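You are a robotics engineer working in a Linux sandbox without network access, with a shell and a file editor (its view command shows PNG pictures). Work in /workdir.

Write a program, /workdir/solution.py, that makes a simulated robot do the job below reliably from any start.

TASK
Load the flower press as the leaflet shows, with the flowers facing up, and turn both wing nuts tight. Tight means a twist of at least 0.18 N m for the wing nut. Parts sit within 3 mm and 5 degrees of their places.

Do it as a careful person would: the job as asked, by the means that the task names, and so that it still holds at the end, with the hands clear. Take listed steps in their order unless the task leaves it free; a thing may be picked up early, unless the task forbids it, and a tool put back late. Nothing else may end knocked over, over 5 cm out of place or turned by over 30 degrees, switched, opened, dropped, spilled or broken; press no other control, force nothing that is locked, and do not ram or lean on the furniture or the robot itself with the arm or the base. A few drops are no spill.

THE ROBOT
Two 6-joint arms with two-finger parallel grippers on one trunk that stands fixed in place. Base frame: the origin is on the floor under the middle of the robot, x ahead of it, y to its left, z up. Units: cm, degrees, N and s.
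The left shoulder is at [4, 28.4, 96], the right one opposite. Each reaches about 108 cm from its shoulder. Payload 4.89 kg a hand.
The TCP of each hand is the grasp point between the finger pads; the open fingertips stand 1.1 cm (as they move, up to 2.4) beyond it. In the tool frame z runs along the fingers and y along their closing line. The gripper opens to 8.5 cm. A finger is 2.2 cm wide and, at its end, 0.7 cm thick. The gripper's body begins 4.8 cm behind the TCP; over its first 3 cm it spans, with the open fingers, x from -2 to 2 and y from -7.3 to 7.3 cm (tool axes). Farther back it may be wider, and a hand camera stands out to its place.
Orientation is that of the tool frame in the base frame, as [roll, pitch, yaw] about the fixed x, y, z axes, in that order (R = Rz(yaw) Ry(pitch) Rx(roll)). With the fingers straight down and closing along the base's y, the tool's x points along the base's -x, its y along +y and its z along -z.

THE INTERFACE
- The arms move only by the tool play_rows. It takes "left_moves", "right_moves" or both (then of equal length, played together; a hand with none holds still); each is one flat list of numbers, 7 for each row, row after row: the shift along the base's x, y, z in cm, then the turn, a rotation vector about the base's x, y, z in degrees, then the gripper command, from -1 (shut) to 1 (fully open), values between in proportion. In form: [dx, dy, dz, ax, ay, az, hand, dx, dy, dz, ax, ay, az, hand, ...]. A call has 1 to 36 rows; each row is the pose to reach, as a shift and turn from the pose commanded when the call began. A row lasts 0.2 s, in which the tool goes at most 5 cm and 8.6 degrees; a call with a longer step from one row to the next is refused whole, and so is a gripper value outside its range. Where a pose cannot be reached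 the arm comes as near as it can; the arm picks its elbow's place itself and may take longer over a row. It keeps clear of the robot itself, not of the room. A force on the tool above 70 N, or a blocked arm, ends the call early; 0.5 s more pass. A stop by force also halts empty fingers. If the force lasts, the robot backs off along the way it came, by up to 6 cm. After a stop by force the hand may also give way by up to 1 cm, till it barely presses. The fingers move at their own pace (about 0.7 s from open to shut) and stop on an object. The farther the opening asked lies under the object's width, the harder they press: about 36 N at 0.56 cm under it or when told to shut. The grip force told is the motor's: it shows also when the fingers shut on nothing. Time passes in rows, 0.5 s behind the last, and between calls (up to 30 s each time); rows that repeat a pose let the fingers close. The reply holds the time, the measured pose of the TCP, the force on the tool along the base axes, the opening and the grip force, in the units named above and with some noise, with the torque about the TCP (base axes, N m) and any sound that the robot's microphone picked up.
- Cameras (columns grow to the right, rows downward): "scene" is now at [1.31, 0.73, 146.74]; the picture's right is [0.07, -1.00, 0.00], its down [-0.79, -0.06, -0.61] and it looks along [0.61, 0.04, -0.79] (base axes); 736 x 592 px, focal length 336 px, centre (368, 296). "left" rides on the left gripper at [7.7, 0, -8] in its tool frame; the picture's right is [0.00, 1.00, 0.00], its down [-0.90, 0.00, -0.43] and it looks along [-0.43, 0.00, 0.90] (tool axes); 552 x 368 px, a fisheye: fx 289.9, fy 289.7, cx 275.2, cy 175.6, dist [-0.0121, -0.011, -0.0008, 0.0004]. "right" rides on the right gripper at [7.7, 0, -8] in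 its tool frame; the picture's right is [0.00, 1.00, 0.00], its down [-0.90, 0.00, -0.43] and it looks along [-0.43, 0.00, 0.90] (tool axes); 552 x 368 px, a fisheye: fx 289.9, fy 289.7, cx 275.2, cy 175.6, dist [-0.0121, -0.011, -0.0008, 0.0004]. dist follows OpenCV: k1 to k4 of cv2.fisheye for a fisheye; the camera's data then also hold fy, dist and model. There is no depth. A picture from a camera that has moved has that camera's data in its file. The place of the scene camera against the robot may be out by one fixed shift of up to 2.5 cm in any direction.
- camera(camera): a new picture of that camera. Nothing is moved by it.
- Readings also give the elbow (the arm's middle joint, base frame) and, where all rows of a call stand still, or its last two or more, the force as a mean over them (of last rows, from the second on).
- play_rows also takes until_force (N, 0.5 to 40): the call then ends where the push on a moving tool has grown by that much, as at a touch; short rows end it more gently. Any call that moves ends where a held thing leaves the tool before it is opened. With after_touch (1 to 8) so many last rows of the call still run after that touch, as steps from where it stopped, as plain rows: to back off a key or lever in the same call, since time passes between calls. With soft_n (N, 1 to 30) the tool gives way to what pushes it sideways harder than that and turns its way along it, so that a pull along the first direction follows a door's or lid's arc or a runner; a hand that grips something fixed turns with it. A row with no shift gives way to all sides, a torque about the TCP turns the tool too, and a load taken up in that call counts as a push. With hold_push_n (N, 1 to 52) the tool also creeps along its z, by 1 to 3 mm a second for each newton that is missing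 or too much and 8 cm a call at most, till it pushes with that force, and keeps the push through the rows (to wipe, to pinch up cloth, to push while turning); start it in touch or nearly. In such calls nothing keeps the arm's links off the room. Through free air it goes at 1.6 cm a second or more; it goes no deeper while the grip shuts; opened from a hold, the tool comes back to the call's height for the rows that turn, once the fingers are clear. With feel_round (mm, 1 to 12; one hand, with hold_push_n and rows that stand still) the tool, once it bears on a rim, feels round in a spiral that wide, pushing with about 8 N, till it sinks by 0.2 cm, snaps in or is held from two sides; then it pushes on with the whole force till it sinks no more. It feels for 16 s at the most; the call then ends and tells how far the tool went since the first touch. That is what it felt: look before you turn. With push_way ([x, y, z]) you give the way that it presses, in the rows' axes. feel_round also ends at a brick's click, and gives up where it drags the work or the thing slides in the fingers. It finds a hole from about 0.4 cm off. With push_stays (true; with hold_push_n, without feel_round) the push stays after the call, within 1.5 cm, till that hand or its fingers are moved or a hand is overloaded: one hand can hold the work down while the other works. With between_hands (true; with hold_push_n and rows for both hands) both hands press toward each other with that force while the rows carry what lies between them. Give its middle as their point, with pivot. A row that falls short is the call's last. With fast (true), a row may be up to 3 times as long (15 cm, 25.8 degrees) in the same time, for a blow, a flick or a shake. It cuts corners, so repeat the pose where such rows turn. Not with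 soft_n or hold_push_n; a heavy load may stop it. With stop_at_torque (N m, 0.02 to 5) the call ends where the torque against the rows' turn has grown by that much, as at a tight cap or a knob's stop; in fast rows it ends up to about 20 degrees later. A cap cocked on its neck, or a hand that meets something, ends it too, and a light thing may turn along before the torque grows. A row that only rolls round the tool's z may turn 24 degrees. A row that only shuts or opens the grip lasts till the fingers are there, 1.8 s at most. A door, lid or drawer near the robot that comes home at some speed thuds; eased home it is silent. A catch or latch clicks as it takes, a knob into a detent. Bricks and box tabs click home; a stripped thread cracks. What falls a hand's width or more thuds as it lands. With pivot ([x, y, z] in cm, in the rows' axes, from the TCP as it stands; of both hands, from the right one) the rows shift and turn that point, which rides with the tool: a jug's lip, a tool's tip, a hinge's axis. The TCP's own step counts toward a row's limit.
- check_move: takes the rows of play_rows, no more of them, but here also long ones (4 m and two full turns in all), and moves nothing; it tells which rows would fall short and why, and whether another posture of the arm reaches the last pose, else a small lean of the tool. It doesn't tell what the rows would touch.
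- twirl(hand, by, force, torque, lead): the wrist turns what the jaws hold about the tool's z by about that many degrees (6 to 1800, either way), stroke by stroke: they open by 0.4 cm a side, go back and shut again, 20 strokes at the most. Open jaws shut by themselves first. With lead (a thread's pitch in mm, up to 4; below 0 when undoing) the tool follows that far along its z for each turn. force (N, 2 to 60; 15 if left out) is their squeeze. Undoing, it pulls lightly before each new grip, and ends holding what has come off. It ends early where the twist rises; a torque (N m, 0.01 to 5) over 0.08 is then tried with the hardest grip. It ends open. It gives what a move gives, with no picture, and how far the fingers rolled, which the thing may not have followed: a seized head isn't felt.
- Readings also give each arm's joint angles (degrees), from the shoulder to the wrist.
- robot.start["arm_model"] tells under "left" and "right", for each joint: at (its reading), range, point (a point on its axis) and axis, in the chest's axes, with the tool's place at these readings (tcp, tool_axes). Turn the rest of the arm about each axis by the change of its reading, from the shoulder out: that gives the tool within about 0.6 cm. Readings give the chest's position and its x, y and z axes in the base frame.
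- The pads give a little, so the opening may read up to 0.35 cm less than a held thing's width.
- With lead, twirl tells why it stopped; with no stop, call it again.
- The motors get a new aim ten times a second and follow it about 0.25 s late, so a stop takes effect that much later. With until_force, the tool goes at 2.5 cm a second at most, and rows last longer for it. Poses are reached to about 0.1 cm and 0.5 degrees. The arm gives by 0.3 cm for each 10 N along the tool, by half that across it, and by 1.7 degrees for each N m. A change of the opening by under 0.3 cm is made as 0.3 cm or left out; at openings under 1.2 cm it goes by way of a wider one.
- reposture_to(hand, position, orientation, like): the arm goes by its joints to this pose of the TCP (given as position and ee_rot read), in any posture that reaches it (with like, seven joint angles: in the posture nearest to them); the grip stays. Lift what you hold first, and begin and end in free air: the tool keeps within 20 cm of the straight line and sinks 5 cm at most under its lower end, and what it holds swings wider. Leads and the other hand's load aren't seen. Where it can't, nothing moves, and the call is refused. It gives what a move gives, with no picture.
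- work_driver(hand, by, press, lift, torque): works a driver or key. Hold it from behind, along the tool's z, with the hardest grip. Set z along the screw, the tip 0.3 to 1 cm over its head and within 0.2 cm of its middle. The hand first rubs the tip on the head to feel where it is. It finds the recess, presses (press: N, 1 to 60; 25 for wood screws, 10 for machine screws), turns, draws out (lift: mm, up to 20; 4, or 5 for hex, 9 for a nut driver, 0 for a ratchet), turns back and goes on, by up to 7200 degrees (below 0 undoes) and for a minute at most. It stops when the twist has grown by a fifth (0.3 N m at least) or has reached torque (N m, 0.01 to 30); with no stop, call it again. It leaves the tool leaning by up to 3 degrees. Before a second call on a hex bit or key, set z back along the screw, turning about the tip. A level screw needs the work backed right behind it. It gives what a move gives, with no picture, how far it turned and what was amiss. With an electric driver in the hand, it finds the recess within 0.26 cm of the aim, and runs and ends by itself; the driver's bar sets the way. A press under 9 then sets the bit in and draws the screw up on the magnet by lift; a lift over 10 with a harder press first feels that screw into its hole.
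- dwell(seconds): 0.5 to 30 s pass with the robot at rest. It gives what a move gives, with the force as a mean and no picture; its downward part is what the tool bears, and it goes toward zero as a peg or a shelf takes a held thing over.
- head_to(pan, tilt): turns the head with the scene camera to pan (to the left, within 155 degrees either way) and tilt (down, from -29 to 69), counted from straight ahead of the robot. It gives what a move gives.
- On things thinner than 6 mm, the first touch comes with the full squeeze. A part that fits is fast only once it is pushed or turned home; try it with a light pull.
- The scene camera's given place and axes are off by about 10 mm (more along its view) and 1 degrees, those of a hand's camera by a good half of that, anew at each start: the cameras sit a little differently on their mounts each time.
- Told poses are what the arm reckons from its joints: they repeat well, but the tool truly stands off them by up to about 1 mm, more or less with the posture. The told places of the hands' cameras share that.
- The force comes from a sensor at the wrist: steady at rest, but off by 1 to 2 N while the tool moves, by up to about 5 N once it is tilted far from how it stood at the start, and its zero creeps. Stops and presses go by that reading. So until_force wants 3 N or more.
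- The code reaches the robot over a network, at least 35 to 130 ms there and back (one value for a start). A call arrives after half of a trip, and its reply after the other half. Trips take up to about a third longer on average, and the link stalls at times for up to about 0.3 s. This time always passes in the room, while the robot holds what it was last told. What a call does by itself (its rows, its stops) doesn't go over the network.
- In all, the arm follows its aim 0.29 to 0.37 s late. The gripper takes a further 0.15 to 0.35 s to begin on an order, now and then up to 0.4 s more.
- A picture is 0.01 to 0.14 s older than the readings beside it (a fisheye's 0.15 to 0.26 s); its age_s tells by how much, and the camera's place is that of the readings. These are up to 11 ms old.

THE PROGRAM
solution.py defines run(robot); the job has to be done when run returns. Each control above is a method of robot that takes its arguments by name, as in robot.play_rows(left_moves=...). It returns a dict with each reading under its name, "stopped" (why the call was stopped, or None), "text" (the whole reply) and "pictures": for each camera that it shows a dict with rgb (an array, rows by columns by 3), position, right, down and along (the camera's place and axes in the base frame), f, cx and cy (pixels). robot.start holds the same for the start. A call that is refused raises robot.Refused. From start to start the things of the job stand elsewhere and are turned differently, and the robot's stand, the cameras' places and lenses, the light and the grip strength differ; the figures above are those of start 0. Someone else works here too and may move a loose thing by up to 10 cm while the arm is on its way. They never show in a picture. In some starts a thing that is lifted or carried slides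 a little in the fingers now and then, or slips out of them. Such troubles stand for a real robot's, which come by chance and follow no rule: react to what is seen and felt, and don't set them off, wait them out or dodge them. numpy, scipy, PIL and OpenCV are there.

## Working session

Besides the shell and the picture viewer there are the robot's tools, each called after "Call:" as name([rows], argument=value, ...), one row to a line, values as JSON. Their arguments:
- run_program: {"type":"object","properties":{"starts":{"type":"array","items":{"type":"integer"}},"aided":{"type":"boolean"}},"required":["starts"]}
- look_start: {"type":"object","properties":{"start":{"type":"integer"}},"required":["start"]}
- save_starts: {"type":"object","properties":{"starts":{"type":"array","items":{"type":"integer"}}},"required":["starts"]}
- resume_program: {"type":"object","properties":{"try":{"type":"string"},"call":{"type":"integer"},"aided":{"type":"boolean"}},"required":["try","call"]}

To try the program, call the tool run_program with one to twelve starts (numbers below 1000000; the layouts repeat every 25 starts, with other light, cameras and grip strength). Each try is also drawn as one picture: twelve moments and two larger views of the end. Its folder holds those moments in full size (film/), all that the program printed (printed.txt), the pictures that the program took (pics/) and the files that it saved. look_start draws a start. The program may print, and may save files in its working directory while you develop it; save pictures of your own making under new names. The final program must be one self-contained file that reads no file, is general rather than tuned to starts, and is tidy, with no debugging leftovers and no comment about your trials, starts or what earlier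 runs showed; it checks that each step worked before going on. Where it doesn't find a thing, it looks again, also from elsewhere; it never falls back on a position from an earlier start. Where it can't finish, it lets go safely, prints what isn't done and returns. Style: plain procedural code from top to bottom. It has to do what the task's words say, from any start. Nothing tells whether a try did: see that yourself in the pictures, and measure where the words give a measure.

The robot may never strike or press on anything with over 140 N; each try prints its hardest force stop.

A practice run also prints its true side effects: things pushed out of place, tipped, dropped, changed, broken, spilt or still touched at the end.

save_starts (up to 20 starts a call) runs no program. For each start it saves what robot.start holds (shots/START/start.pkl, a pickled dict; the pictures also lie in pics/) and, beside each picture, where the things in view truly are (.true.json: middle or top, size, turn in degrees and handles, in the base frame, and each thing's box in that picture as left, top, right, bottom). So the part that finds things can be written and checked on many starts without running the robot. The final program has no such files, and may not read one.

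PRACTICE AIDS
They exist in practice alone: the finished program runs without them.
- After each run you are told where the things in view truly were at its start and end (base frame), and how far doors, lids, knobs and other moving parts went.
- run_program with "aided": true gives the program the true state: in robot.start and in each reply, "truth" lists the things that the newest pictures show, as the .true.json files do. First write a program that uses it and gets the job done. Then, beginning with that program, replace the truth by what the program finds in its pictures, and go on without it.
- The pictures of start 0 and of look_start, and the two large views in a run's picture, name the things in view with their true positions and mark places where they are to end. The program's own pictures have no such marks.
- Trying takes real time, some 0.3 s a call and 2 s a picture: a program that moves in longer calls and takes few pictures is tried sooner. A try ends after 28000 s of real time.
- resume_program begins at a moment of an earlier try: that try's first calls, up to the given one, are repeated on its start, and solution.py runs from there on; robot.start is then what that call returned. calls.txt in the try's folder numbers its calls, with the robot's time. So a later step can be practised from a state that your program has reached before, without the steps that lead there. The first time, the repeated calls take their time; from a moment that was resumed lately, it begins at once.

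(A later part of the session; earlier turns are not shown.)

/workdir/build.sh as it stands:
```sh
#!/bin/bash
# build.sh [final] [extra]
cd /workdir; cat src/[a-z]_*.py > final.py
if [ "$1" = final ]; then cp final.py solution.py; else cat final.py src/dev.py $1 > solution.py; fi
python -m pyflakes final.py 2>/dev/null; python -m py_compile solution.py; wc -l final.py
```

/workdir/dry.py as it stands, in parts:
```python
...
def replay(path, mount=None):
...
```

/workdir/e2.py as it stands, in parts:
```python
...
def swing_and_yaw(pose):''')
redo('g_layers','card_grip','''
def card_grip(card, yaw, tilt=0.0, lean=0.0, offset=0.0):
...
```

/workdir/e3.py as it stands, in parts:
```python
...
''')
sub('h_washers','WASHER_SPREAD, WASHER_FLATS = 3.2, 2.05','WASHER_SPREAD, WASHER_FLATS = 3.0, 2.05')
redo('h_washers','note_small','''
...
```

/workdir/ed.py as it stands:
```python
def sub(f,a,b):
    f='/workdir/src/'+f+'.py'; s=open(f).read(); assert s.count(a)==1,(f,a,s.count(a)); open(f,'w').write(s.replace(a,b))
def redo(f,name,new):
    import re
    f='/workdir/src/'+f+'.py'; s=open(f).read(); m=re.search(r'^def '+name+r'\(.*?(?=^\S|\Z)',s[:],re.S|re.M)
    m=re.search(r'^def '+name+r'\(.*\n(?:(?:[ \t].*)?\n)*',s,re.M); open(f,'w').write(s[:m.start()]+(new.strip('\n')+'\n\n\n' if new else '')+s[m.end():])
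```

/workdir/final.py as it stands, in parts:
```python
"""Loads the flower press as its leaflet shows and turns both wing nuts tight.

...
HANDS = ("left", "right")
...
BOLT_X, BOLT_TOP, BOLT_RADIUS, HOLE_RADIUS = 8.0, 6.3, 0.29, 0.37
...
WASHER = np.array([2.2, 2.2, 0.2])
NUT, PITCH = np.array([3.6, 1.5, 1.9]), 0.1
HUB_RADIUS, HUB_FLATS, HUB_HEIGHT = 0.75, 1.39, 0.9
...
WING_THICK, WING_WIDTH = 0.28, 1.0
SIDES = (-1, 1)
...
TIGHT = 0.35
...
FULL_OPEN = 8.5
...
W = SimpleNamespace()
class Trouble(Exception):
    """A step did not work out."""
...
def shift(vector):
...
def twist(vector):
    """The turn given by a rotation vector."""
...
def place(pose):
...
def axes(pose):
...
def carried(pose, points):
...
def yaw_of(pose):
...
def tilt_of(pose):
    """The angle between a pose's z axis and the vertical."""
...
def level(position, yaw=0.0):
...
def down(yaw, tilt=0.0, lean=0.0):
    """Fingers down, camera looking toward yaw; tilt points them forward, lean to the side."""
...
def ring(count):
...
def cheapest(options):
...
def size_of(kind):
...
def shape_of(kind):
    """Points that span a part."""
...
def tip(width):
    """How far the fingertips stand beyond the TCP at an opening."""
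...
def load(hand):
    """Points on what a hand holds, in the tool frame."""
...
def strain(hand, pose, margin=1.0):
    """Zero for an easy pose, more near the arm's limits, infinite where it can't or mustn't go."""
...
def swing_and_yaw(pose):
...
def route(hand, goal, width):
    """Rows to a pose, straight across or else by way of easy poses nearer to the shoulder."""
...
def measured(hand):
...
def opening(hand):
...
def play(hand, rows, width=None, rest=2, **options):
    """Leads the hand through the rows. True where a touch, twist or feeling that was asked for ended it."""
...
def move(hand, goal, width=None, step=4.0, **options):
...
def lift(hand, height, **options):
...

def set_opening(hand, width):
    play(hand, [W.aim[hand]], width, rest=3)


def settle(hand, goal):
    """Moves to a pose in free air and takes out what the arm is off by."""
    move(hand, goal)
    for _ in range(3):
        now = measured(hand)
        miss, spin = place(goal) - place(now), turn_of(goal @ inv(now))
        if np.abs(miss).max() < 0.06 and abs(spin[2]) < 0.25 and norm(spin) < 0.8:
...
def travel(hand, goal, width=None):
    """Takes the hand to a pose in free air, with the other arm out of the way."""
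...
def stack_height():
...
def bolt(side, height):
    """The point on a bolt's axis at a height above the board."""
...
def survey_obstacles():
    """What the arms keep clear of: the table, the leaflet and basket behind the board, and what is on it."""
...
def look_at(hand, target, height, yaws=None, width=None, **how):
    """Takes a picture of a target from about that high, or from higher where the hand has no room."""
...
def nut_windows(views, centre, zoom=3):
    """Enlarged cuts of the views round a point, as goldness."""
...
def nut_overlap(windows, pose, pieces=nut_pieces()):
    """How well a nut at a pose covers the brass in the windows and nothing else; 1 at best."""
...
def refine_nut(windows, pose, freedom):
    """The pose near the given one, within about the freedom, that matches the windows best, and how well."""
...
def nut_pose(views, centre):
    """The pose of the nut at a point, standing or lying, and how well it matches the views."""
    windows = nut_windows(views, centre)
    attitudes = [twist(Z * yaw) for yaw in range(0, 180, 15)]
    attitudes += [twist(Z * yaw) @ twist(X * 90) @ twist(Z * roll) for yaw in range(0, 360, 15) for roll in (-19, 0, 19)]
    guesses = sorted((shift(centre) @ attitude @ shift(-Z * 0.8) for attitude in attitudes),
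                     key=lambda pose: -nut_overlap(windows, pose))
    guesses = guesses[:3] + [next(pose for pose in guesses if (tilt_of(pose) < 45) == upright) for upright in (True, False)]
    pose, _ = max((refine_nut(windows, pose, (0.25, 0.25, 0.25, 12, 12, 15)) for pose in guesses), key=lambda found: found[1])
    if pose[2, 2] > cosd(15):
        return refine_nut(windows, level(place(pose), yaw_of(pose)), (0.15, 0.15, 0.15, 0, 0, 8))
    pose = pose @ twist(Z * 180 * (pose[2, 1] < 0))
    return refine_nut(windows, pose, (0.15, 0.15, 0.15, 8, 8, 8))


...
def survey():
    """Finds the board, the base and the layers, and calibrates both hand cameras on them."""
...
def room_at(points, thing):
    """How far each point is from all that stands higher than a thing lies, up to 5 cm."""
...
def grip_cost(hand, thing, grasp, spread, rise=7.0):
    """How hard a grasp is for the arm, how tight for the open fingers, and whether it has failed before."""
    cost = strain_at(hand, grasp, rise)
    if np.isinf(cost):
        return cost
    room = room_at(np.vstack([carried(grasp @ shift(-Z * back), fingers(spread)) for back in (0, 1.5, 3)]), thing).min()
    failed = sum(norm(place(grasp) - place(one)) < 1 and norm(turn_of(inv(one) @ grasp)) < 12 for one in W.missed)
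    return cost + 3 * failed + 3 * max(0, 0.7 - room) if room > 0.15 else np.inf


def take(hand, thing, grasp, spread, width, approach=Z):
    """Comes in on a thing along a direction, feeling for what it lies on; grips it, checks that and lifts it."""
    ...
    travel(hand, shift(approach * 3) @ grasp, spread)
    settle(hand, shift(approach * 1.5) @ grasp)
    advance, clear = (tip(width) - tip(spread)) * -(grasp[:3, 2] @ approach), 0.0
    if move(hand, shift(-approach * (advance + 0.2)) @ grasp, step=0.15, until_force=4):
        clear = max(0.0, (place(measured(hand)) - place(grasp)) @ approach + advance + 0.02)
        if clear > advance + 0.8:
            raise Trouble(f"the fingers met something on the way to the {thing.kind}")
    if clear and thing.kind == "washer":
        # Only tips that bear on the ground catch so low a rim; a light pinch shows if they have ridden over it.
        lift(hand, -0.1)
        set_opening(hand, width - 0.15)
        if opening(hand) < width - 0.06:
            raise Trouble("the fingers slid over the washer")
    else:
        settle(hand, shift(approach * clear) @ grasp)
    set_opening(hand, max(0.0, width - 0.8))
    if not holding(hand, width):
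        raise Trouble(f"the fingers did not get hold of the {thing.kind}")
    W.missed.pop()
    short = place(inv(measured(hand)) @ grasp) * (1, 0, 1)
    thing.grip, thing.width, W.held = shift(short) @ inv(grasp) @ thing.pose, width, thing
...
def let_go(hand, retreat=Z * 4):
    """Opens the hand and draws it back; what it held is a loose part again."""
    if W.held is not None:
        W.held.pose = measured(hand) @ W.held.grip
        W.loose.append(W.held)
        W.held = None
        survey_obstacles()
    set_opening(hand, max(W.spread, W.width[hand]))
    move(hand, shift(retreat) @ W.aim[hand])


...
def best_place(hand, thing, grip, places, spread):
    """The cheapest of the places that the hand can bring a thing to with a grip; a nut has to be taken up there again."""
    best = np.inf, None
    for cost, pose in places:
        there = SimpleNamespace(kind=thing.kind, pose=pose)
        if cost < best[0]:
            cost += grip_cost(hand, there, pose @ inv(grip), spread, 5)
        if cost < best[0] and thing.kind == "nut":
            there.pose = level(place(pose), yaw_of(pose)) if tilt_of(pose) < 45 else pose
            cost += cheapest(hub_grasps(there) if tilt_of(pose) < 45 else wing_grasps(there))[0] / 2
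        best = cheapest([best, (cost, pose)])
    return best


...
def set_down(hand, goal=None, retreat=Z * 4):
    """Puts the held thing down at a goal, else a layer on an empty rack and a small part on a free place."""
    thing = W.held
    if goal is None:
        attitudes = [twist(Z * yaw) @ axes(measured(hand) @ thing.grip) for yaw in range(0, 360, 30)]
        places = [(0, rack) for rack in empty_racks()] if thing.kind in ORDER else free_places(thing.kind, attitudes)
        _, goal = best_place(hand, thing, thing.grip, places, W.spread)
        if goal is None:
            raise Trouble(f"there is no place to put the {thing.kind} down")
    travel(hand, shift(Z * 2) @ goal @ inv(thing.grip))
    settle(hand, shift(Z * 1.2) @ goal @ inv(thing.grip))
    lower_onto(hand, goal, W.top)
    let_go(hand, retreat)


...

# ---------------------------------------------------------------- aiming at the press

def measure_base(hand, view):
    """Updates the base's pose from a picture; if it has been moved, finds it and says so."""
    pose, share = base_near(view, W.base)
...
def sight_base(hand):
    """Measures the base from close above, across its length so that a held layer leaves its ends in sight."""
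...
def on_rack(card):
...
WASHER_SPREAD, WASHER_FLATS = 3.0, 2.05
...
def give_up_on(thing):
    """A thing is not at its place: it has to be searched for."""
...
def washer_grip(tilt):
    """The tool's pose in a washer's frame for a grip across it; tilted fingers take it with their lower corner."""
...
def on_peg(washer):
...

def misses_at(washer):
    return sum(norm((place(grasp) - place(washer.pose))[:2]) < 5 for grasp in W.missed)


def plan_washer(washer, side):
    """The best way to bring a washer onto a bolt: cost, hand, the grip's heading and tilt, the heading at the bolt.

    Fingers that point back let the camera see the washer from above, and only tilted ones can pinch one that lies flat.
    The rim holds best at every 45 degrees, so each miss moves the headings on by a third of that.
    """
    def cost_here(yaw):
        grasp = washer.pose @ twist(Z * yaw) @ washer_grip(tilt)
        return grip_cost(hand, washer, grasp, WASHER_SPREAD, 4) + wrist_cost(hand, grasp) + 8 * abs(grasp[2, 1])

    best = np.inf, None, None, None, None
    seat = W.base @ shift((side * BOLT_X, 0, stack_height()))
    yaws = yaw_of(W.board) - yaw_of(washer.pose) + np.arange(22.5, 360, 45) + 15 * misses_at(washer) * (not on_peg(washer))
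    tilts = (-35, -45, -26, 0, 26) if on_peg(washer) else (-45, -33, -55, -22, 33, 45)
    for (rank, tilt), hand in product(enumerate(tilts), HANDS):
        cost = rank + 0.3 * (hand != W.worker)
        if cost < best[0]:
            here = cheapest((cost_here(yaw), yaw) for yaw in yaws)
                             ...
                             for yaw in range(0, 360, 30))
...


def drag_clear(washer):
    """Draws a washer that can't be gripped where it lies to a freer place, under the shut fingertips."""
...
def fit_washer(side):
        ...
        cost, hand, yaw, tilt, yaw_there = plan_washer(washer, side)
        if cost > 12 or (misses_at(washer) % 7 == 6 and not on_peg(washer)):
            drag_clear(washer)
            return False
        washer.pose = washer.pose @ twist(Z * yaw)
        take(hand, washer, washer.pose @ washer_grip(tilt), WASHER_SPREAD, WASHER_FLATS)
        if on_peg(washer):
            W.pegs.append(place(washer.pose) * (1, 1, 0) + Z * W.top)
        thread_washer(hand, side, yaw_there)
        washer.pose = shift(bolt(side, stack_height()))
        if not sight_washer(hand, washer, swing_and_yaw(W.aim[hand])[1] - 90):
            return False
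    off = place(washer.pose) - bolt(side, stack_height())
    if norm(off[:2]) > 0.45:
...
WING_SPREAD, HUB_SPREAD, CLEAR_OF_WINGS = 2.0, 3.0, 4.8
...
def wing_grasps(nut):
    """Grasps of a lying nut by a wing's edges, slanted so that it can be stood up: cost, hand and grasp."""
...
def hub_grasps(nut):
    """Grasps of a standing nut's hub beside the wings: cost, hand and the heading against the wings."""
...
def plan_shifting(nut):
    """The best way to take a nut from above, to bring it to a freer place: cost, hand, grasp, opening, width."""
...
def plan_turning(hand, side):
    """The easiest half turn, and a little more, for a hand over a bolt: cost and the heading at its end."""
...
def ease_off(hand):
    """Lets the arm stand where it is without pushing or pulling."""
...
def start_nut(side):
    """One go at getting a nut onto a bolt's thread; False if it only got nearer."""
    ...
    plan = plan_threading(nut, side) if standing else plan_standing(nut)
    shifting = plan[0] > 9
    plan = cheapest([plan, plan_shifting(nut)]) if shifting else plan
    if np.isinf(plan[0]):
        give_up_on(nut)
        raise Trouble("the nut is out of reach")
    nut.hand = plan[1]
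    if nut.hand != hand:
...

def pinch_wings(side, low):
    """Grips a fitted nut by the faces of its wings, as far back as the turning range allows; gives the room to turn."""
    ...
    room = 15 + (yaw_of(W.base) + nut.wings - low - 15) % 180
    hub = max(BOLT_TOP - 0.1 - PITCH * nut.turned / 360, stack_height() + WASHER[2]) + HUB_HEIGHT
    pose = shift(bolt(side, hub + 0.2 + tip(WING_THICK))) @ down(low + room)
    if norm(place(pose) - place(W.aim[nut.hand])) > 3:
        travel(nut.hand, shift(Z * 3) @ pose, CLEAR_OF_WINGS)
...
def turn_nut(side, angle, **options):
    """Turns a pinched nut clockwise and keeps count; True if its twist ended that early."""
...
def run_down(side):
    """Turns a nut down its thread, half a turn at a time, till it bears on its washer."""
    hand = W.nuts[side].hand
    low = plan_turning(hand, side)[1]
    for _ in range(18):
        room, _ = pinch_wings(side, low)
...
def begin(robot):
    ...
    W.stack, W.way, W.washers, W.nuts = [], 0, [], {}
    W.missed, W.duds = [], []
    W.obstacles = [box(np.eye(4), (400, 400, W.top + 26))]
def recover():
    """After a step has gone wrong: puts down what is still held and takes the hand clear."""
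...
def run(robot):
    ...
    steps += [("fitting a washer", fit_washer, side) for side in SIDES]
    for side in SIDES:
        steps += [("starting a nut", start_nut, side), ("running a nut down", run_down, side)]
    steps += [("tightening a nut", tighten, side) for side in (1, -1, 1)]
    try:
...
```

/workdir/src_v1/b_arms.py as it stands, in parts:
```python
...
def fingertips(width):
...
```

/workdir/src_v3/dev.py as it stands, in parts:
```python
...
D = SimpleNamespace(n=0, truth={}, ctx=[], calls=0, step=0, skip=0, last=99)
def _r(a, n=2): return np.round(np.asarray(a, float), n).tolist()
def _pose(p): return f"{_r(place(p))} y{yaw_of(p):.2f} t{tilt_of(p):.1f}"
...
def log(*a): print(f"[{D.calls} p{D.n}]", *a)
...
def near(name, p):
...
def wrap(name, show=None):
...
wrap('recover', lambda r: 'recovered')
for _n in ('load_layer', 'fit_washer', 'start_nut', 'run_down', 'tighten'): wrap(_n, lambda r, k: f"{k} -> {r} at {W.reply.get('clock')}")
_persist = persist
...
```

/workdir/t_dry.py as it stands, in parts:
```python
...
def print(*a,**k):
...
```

```bash
cd /workdir; cp -r src src_v4; cat > e4.py <<'EOF'
from ed import *
redo('b_arms','set_opening','''
def set_opening(hand, width):
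    """Opens or shuts the fingers; a thing that jolts between them may cut the first go short."""
    try:
        play(hand, [W.aim[hand]], width, rest=3)
    except Trouble as trouble:
        if "left the tool" not in str(trouble):
            raise
        play(hand, [W.aim[hand]], rest=3)
''')
sub('f_grip','''        # Only tips that bear on the ground catch so low a rim; a light pinch shows if they have ridden over it.''',
'''        # Only tips that bear on the ground catch so low a rim; one that is caught askew would shoot out of a hard grip.''')
sub('f_grip','''        if opening(hand) < width - 0.06:
            raise Trouble("the fingers slid over the washer")''','''        if not -0.06 < opening(hand) - width < 0.015:
            raise Trouble("the fingers did not catch the washer's rim")''')
sub('f_grip','''        W.held = None
        survey_obstacles()
    set_opening''','''        W.held, W.let_go_at = None, swing_and_yaw(measured(hand))[1]
        survey_obstacles()
    set_opening''')
sub('z_run','W.missed, W.duds = [], []','W.missed, W.duds, W.let_go_at = [], [], 0.0')
sub('f_grip','''            cost += cheapest(hub_grasps(there) if tilt_of(pose) < 45 else wing_grasps(there))[0] / 2''',
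'''            cost += min(10, cheapest(hub_grasps(there) if tilt_of(pose) < 45 else wing_grasps(there))[0] / 2)''')
sub('f_grip','''        attitudes = [twist(Z * yaw) @ axes(measured(hand) @ thing.grip) for yaw in range(0, 360, 30)]
''','''        attitude = axes(measured(hand) @ thing.grip)
        if thing.kind == "nut" and tilt_of(attitude) > 45:
            attitude = min((twist(X * 90) @ twist(Z * 19 * side) for side in SIDES),
                           key=lambda lying: tilt_of(lying @ inv(thing.grip)))
        attitudes = [twist(Z * yaw) @ attitude for yaw in range(0, 360, 30)]
''')
redo('h_washers','drag_clear','')
redo('h_washers','misses_at','')
sub('f_grip','''

# ---------------------------------------------------------------- aiming at the press
''','''

def misses_at(thing):
    return sum(norm((place(grasp) - place(thing.pose))[:2]) < 3 + size_of(thing.kind)[0] / 2 for grasp in W.missed)


def drag_clear(thing):
    """Draws a part that can't be gripped where it lies to a freer place, under the shut fingertips."""
    points, plans = carried(thing.pose, shape_of(thing.kind)), []
    top = carried(thing.pose, Z * 0.3) + Z * 0.7 * (thing.kind == "nut")
    for way in ring(12):
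        rooms = np.array([room_at(points + far * way, thing) for far in (1, 2.5, 4)])
        cost = norm(top + 4 * way - place(W.base)) / 2 - rooms.min(1).sum() - 3 * rooms.mean()
        for hand, yaw in product(HANDS, range(0, 360, 45)):
            pose = shift(top + 0.3 * way + Z * tip(0.0)) @ down(yaw)
            plans.append((cost + grip_cost(hand, thing, pose, 0.0, 4) + strain(hand, shift(4 * way) @ pose), hand, pose, way))
    cost, hand, pose, way = cheapest(plans)
    if np.isinf(cost):
        give_up_on(thing)
        raise Trouble(f"the {thing.kind} is out of reach")
    W.missed.append(pose)
    travel(hand, shift(Z * (points[:, 2].max() - top[2] + 1.5)) @ pose, 0.0)
    if move(hand, shift(-Z * 0.9) @ pose, step=0.2, until_force=4):
        move(hand, shift(4 * way) @ W.aim[hand], step=0.4, hold_push_n=5)
        thing.pose = shift(4 * way) @ thing.pose
    lift(hand, 4)
    return False


# ---------------------------------------------------------------- aiming at the press
''')
sub('h_washers','''    The rim holds best at every 45 degrees, so each miss moves the headings on by a third of that.
''','''    The rim holds best at every 45 degrees from where it was last held; each miss moves that on by a third.
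''')
sub('h_washers','''    yaws = yaw_of(W.board) - yaw_of(washer.pose) + np.arange(22.5, 360, 45) + 15 * misses_at(washer) * (not on_peg(washer))
''','''    first = yaw_of(W.board) + 22.5 if on_peg(washer) else W.let_go_at + 15 * misses_at(washer)
    yaws = first - yaw_of(washer.pose) + np.arange(0, 360, 45)
''')
sub('h_washers','''        if cost > 12 or (misses_at(washer) % 7 == 6 and not on_peg(washer)):
            drag_clear(washer)
            return False
        washer.pose = washer.pose @ twist(Z * yaw)
        take(hand, washer, washer.pose @ washer_grip(tilt), WASHER_SPREAD, WASHER_FLATS)
        if on_peg(washer):
            W.pegs.append(place(washer.pose) * (1, 1, 0) + Z * W.top)
''','''        if on_peg(washer):
            W.pegs.append(place(washer.pose) * (1, 1, 0) + Z * W.top)
        if np.isinf(cost) or (not on_peg(washer) and (cost > 8 or misses_at(washer) % 5 == 4)):
            return drag_clear(washer)
        washer.pose = washer.pose @ twist(Z * yaw)
        take(hand, washer, washer.pose @ washer_grip(tilt), WASHER_SPREAD, WASHER_FLATS)
''')
sub('g_layers','''    if np.isinf(cost):
        card.lost = True
        raise Trouble(f"the {kind} layer is out of reach")
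''','''    if np.isinf(cost) or (misses_at(card) % 3 == 2 and not on_rack(card)):
        card.lost = True
        return drag_clear(card)
''')
sub('i_nuts','''    shifting = plan[0] > 9
    plan = cheapest([plan, plan_shifting(nut)]) if shifting else plan
    if np.isinf(plan[0]):
        give_up_on(nut)
        raise Trouble("the nut is out of reach")
''','''    if plan[0] > 9:
        plan = cheapest([plan, plan_shifting(nut)])
    if plan[0] > 12 or misses_at(nut) % 4 == 3:
        return drag_clear(nut)
''')
sub('d_small','''    attitudes += [twist(Z * yaw) @ twist(X * 90) @ twist(Z * roll) for yaw in range(0, 360, 15) for roll in (-19, 0, 19)]
''','''    attitudes += [twist(Z * yaw) @ twist(X * pitch) @ twist(Z * roll)
                  for yaw in range(0, 360, 15) for pitch, roll in ((90, -19), (90, 0), (90, 19), (120, 0))]
''')
sub('i_nuts','''def pinch_wings(side, low):''','''def nut_height(side):
    """How high a fitted nut stands over the board, by the turns it has had."""
    return max(BOLT_TOP - 0.1 - PITCH * W.nuts[side].turned / 360, stack_height() + WASHER[2])


def sight_wings(side):
    """Measures the press and the heading of a fitted nut's wings; False if no nut is on that bolt."""
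    nut = W.nuts[side]
    sight_base(nut.hand)
    seat = bolt(side, nut_height(side))
    windows = nut_windows([look_at(nut.hand, seat, 15, None, FULL_OPEN, ahead=24)], seat + Z * 0.8)
    guess = max((level(seat, yaw) for yaw in range(0, 180, 10)), key=lambda pose: nut_overlap(windows, pose))
    pose, share = refine_nut(windows, guess, (0.15, 0.15, 0, 0, 0, 8))
    if share > 0.6:
        nut.wings = yaw_of(pose) - yaw_of(W.base)
    return share > 0.15


def pinch_wings(side, low):''')
sub('i_nuts','''    hub = max(BOLT_TOP - 0.1 - PITCH * nut.turned / 360, stack_height() + WASHER[2]) + HUB_HEIGHT
    pose = shift(bolt(side, hub + 0.2 + tip(WING_THICK))) @ down(low + room)
''','''    pose = shift(bolt(side, nut_height(side) + HUB_HEIGHT + 0.2 + tip(WING_THICK))) @ down(low + room)
''')
sub('i_nuts','''    hand = W.nuts[side].hand
    low = plan_turning(hand, side)[1]
    for _ in range(18):''','''    hand = W.nuts[side].hand
    low = plan_turning(hand, side)[1]
    for _ in range(14):''')
redo('i_nuts','tighten','''
def fit_nut(side):
    """One go at getting a nut onto a bolt and down its thread; False if it only got nearer."""
    if side not in W.nuts and not start_nut(side):
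        return False
    if sight_wings(side):
        return run_down(side)
    del W.nuts[side]
    raise Trouble("the nut is not on its bolt")


def tighten(side):
    """Turns a nut in small steps, pressing the press down so that it can't turn along; True once the twist is reached."""
    hand, twists = W.nuts[side].hand, [0.0]
    sight_wings(side)
    room, free = pinch_wings(side, plan_turning(hand, side)[1])
    play(hand, [W.aim[hand]], rest=6, hold_push_n=20)
    while room > 0 and max(twists) < TIGHT and opening(hand) < 0.85:
        step = 8 if 0 < twists[-1] < 0.12 else 5
        turn_nut(side, step, rest=4, hold_push_n=20)
        twists.append(W.reply[hand + "_ft_torque"][2] - free)
        room -= step
    ease_off(hand)
    set_opening(hand, CLEAR_OF_WINGS)
    lift(hand, 4)
    return max(twists) > TIGHT * (0.75 if room > 0 else 1)
''')
sub('z_run','''    for side in SIDES:
        steps += [("starting a nut", start_nut, side), ("running a nut down", run_down, side)]
''','''    steps += [("screwing a nut on", fit_nut, side) for side in SIDES]
''')
sub('dev',"for _n in ('load_layer', 'fit_washer', 'start_nut', 'run_down', 'tighten'):","""wrap('drag_clear', lambda r, t: f"{t.kind} to {_pose(t.pose)}")
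wrap('sight_wings', lambda r, s: f"{r} {(W.nuts[s].wings + yaw_of(W.base)) % 180:.0f} bolt {_r(bolt(s, 0)[:2])} {near('wing nut', bolt(s, 6))}")
for _n in ('load_layer', 'fit_washer', 'start_nut', 'run_down', 'tighten'):""")
EOF
python e4.py && ./build.sh
cat > t_wg.py <<'EOF'
exec(open('dry.py').read())
import glob
for f in sorted(glob.glob('runs/040*/p*.pkl')):
    s=pickle.load(open(f,'rb'))
    if s['ctx'][:1]!=['tighten']: continue
    v=replay(f); out=[]
    for side in SIDES:
        seat=bolt(side,nut_height(side)); windows=nut_windows([v],seat+Z*.8)
        guess = max((level(seat, yaw) for yaw in range(0, 180, 10)), key=lambda pose: nut_overlap(windows, pose))
        pose, share = refine_nut(windows, guess, (0.15, 0.15, 0, 0, 0, 8))
        tr=[t for t in v.truth if t['name']=='wing nut' and norm(np.array(t['centre'])-seat)<2]
        out.append(f"q{share:.2f} err {(yaw_of(pose)-tr[0]['yaw']+90)%180-90:.0f} belief {(W.nuts[side].wings+yaw_of(W.base)-tr[0]['yaw']+90)%180-90:.0f}" if tr else 'none')
    print(f[14:],out)
EOF
python t_wg.py
```

```text
1925 final.py
213/p093.pkl ['q0.90 err 0 belief 0', 'q0.87 err 1 belief 0']
213/p094.pkl ['q0.88 err 1 belief 1', 'q0.87 err -1 belief -1']
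213/p095.pkl ['q0.90 err 0 belief -0', 'q0.88 err -1 belief -0']
214/p096.pkl ['q0.82 err -0 belief -8', 'q0.87 err -2 belief -0']
214/p097.pkl ['q0.80 err -1 belief -8', 'q0.87 err -1 belief -1']
214/p098.pkl ['q0.75 err -1 belief -1', 'q0.86 err -1 belief -0']
215/p095.pkl ['q0.88 err 0 belief -0', 'q0.88 err 1 belief 1']
215/p096.pkl ['q0.86 err 0 belief -0', 'q0.85 err 1 belief -0']
215/p097.pkl ['q0.86 err 2 belief -1', 'q0.88 err 1 belief -0']
215/p098.pkl ['q0.82 err -0 belief -1', 'q0.87 err 0 belief -0']
216/p097.pkl ['q0.88 err -1 belief 0', 'q0.85 err -0 belief 1']
216/p098.pkl ['q0.87 err -1 belief -0', 'q0.90 err -2 belief -1']
216/p099.pkl ['q0.88 err -1 belief -2', 'q0.90 err -1 belief -0']
217/p087.pkl ['q0.87 err -1 belief 3', 'q0.88 err -0 belief 0']
217/p088.pkl ['q0.88 err -0 belief 0', 'q0.90 err -0 belief -0']
217/p089.pkl ['q0.81 err -0 belief -1', 'q0.75 err -1 belief -1']
219/p079.pkl ['q0.88 err 0 belief -0', 'q0.88 err -1 belief -0']
219/p080.pkl ['q0.79 err 0 belief -0', 'q0.88 err 2 belief -5']
219/p081.pkl ['q0.82 err 1 belief -2', 'q0.89 err 3 belief -4']
220/p086.pkl ['q0.83 err -0 belief 1', 'q0.85 err 1 belief 0']
220/p087.pkl ['q0.82 err -1 belief 0', 'q0.84 err 1 belief -0']
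220/p088.pkl ['q0.86 err 0 belief -1', 'q0.84 err 0 belief -0']
221/p097.pkl ['q0.86 err -1 belief -1', 'q0.89 err -1 belief -0']
221/p098.pkl ['q0.84 err -0 belief 0', 'q0.88 err 4 belief -1']
221/p099.pkl ['q0.69 err -1 belief -1', 'q0.89 err 2 belief -2']
```

```bash
cd /workdir; python - <<'EOF'
from ed import *
redo('i_nuts','sight_wings','''
def fitted_nut_in(view, side):
    """The pose of the nut on a bolt, and how well a picture matches it."""
    seat = bolt(side, nut_height(side))
    windows = nut_windows([view], seat + Z * 0.8)
    guess = max((level(seat, yaw) for yaw in range(0, 180, 10)), key=lambda pose: nut_overlap(windows, pose))
    return refine_nut(windows, guess, (0.15, 0.15, 0, 0, 0, 8))


def sight_wings(side):
    """Measures the press and the heading of a fitted nut's wings; False if no nut is on that bolt."""
    nut = W.nuts[side]
    pose, share = fitted_nut_in(sight_base(nut.hand), side)
    if share < 0.6:
        pose, share = fitted_nut_in(look_at(nut.hand, bolt(side, BOLT_TOP), 15, None, FULL_OPEN, ahead=24), side)
    if share > 0.6:
        nut.wings = yaw_of(pose) - yaw_of(W.base)
    return share > 0.15
''')
EOF
cat > x_stress.py <<'EOF'
def drop(hand,near_press):
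    r=D.rng; thing=W.held; p=measured(hand)
    for _ in range(40):
        c=place(W.base)+r.uniform(-11,11,3)*(1,1,0) if r.random()<near_press else place(p)+r.uniform(-4,4,3)
        loc=carried(inv(W.board),c)
        if abs(loc[0])>33 or abs(loc[1])>13: continue
        c[2]=W.top+r.uniform(8,13)
        g=shift(c)@twist(Z*r.uniform(-60,60))@axes(p)@twist(Y*r.uniform(-10,10))@twist(X*r.uniform(-10,10))
        if np.isinf(strain(hand,g)): continue
        try: rows=route(hand,g,W.width[hand]); break
        except Trouble: pass
    else: rows=[W.aim[hand]]
    play(hand,rows); log('DROP',thing.kind,_pose(W.aim[hand]@thing.grip)); w=W.width[hand]
    set_opening(hand,thing.width+1.2); set_opening(hand,w); D.cycles+=1
    raise Trouble('dropped on purpose')
def thread_washer(hand,*a): drop(hand,.35)
def thread_nut(hand,*a): drop(hand,.25)
def thread_card(hand,*a): drop(hand,.75)
_sd=set_down
def set_down(hand,goal=None,**k):
    if goal is not None and W.held.kind=='nut' and D.rng.random()<.6: drop(hand,.2)
    return _sd(hand,goal,**k)
def _run(robot):
    begin(robot); seed=int(abs(robot.start['pictures']['scene']['position'][0])*1000); D.rng=np.random.default_rng(seed); D.cycles=0; t0=time.time()
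    survey(); mode=MODES[seed%len(MODES)]; log('MODE',mode); goes=0; last=0
    step,arg={'w':(fit_washer,1),'n':(start_nut,1),'c':(load_layer,'pink')}[mode]
    while time.time()-t0<2100 and goes<14:
        goes+=1
        try: step(arg)
        except Trouble as e: print('Trying again:',e); recover()
        if D.cycles>last: log('CYCLE',goes); goes=0; last=D.cycles; W.missed=[]; W.duds=[]
    log('END',goes)
MODES='wnncwnc'
EOF
./build.sh x_stress.py
```

```text
1931 final.py
```

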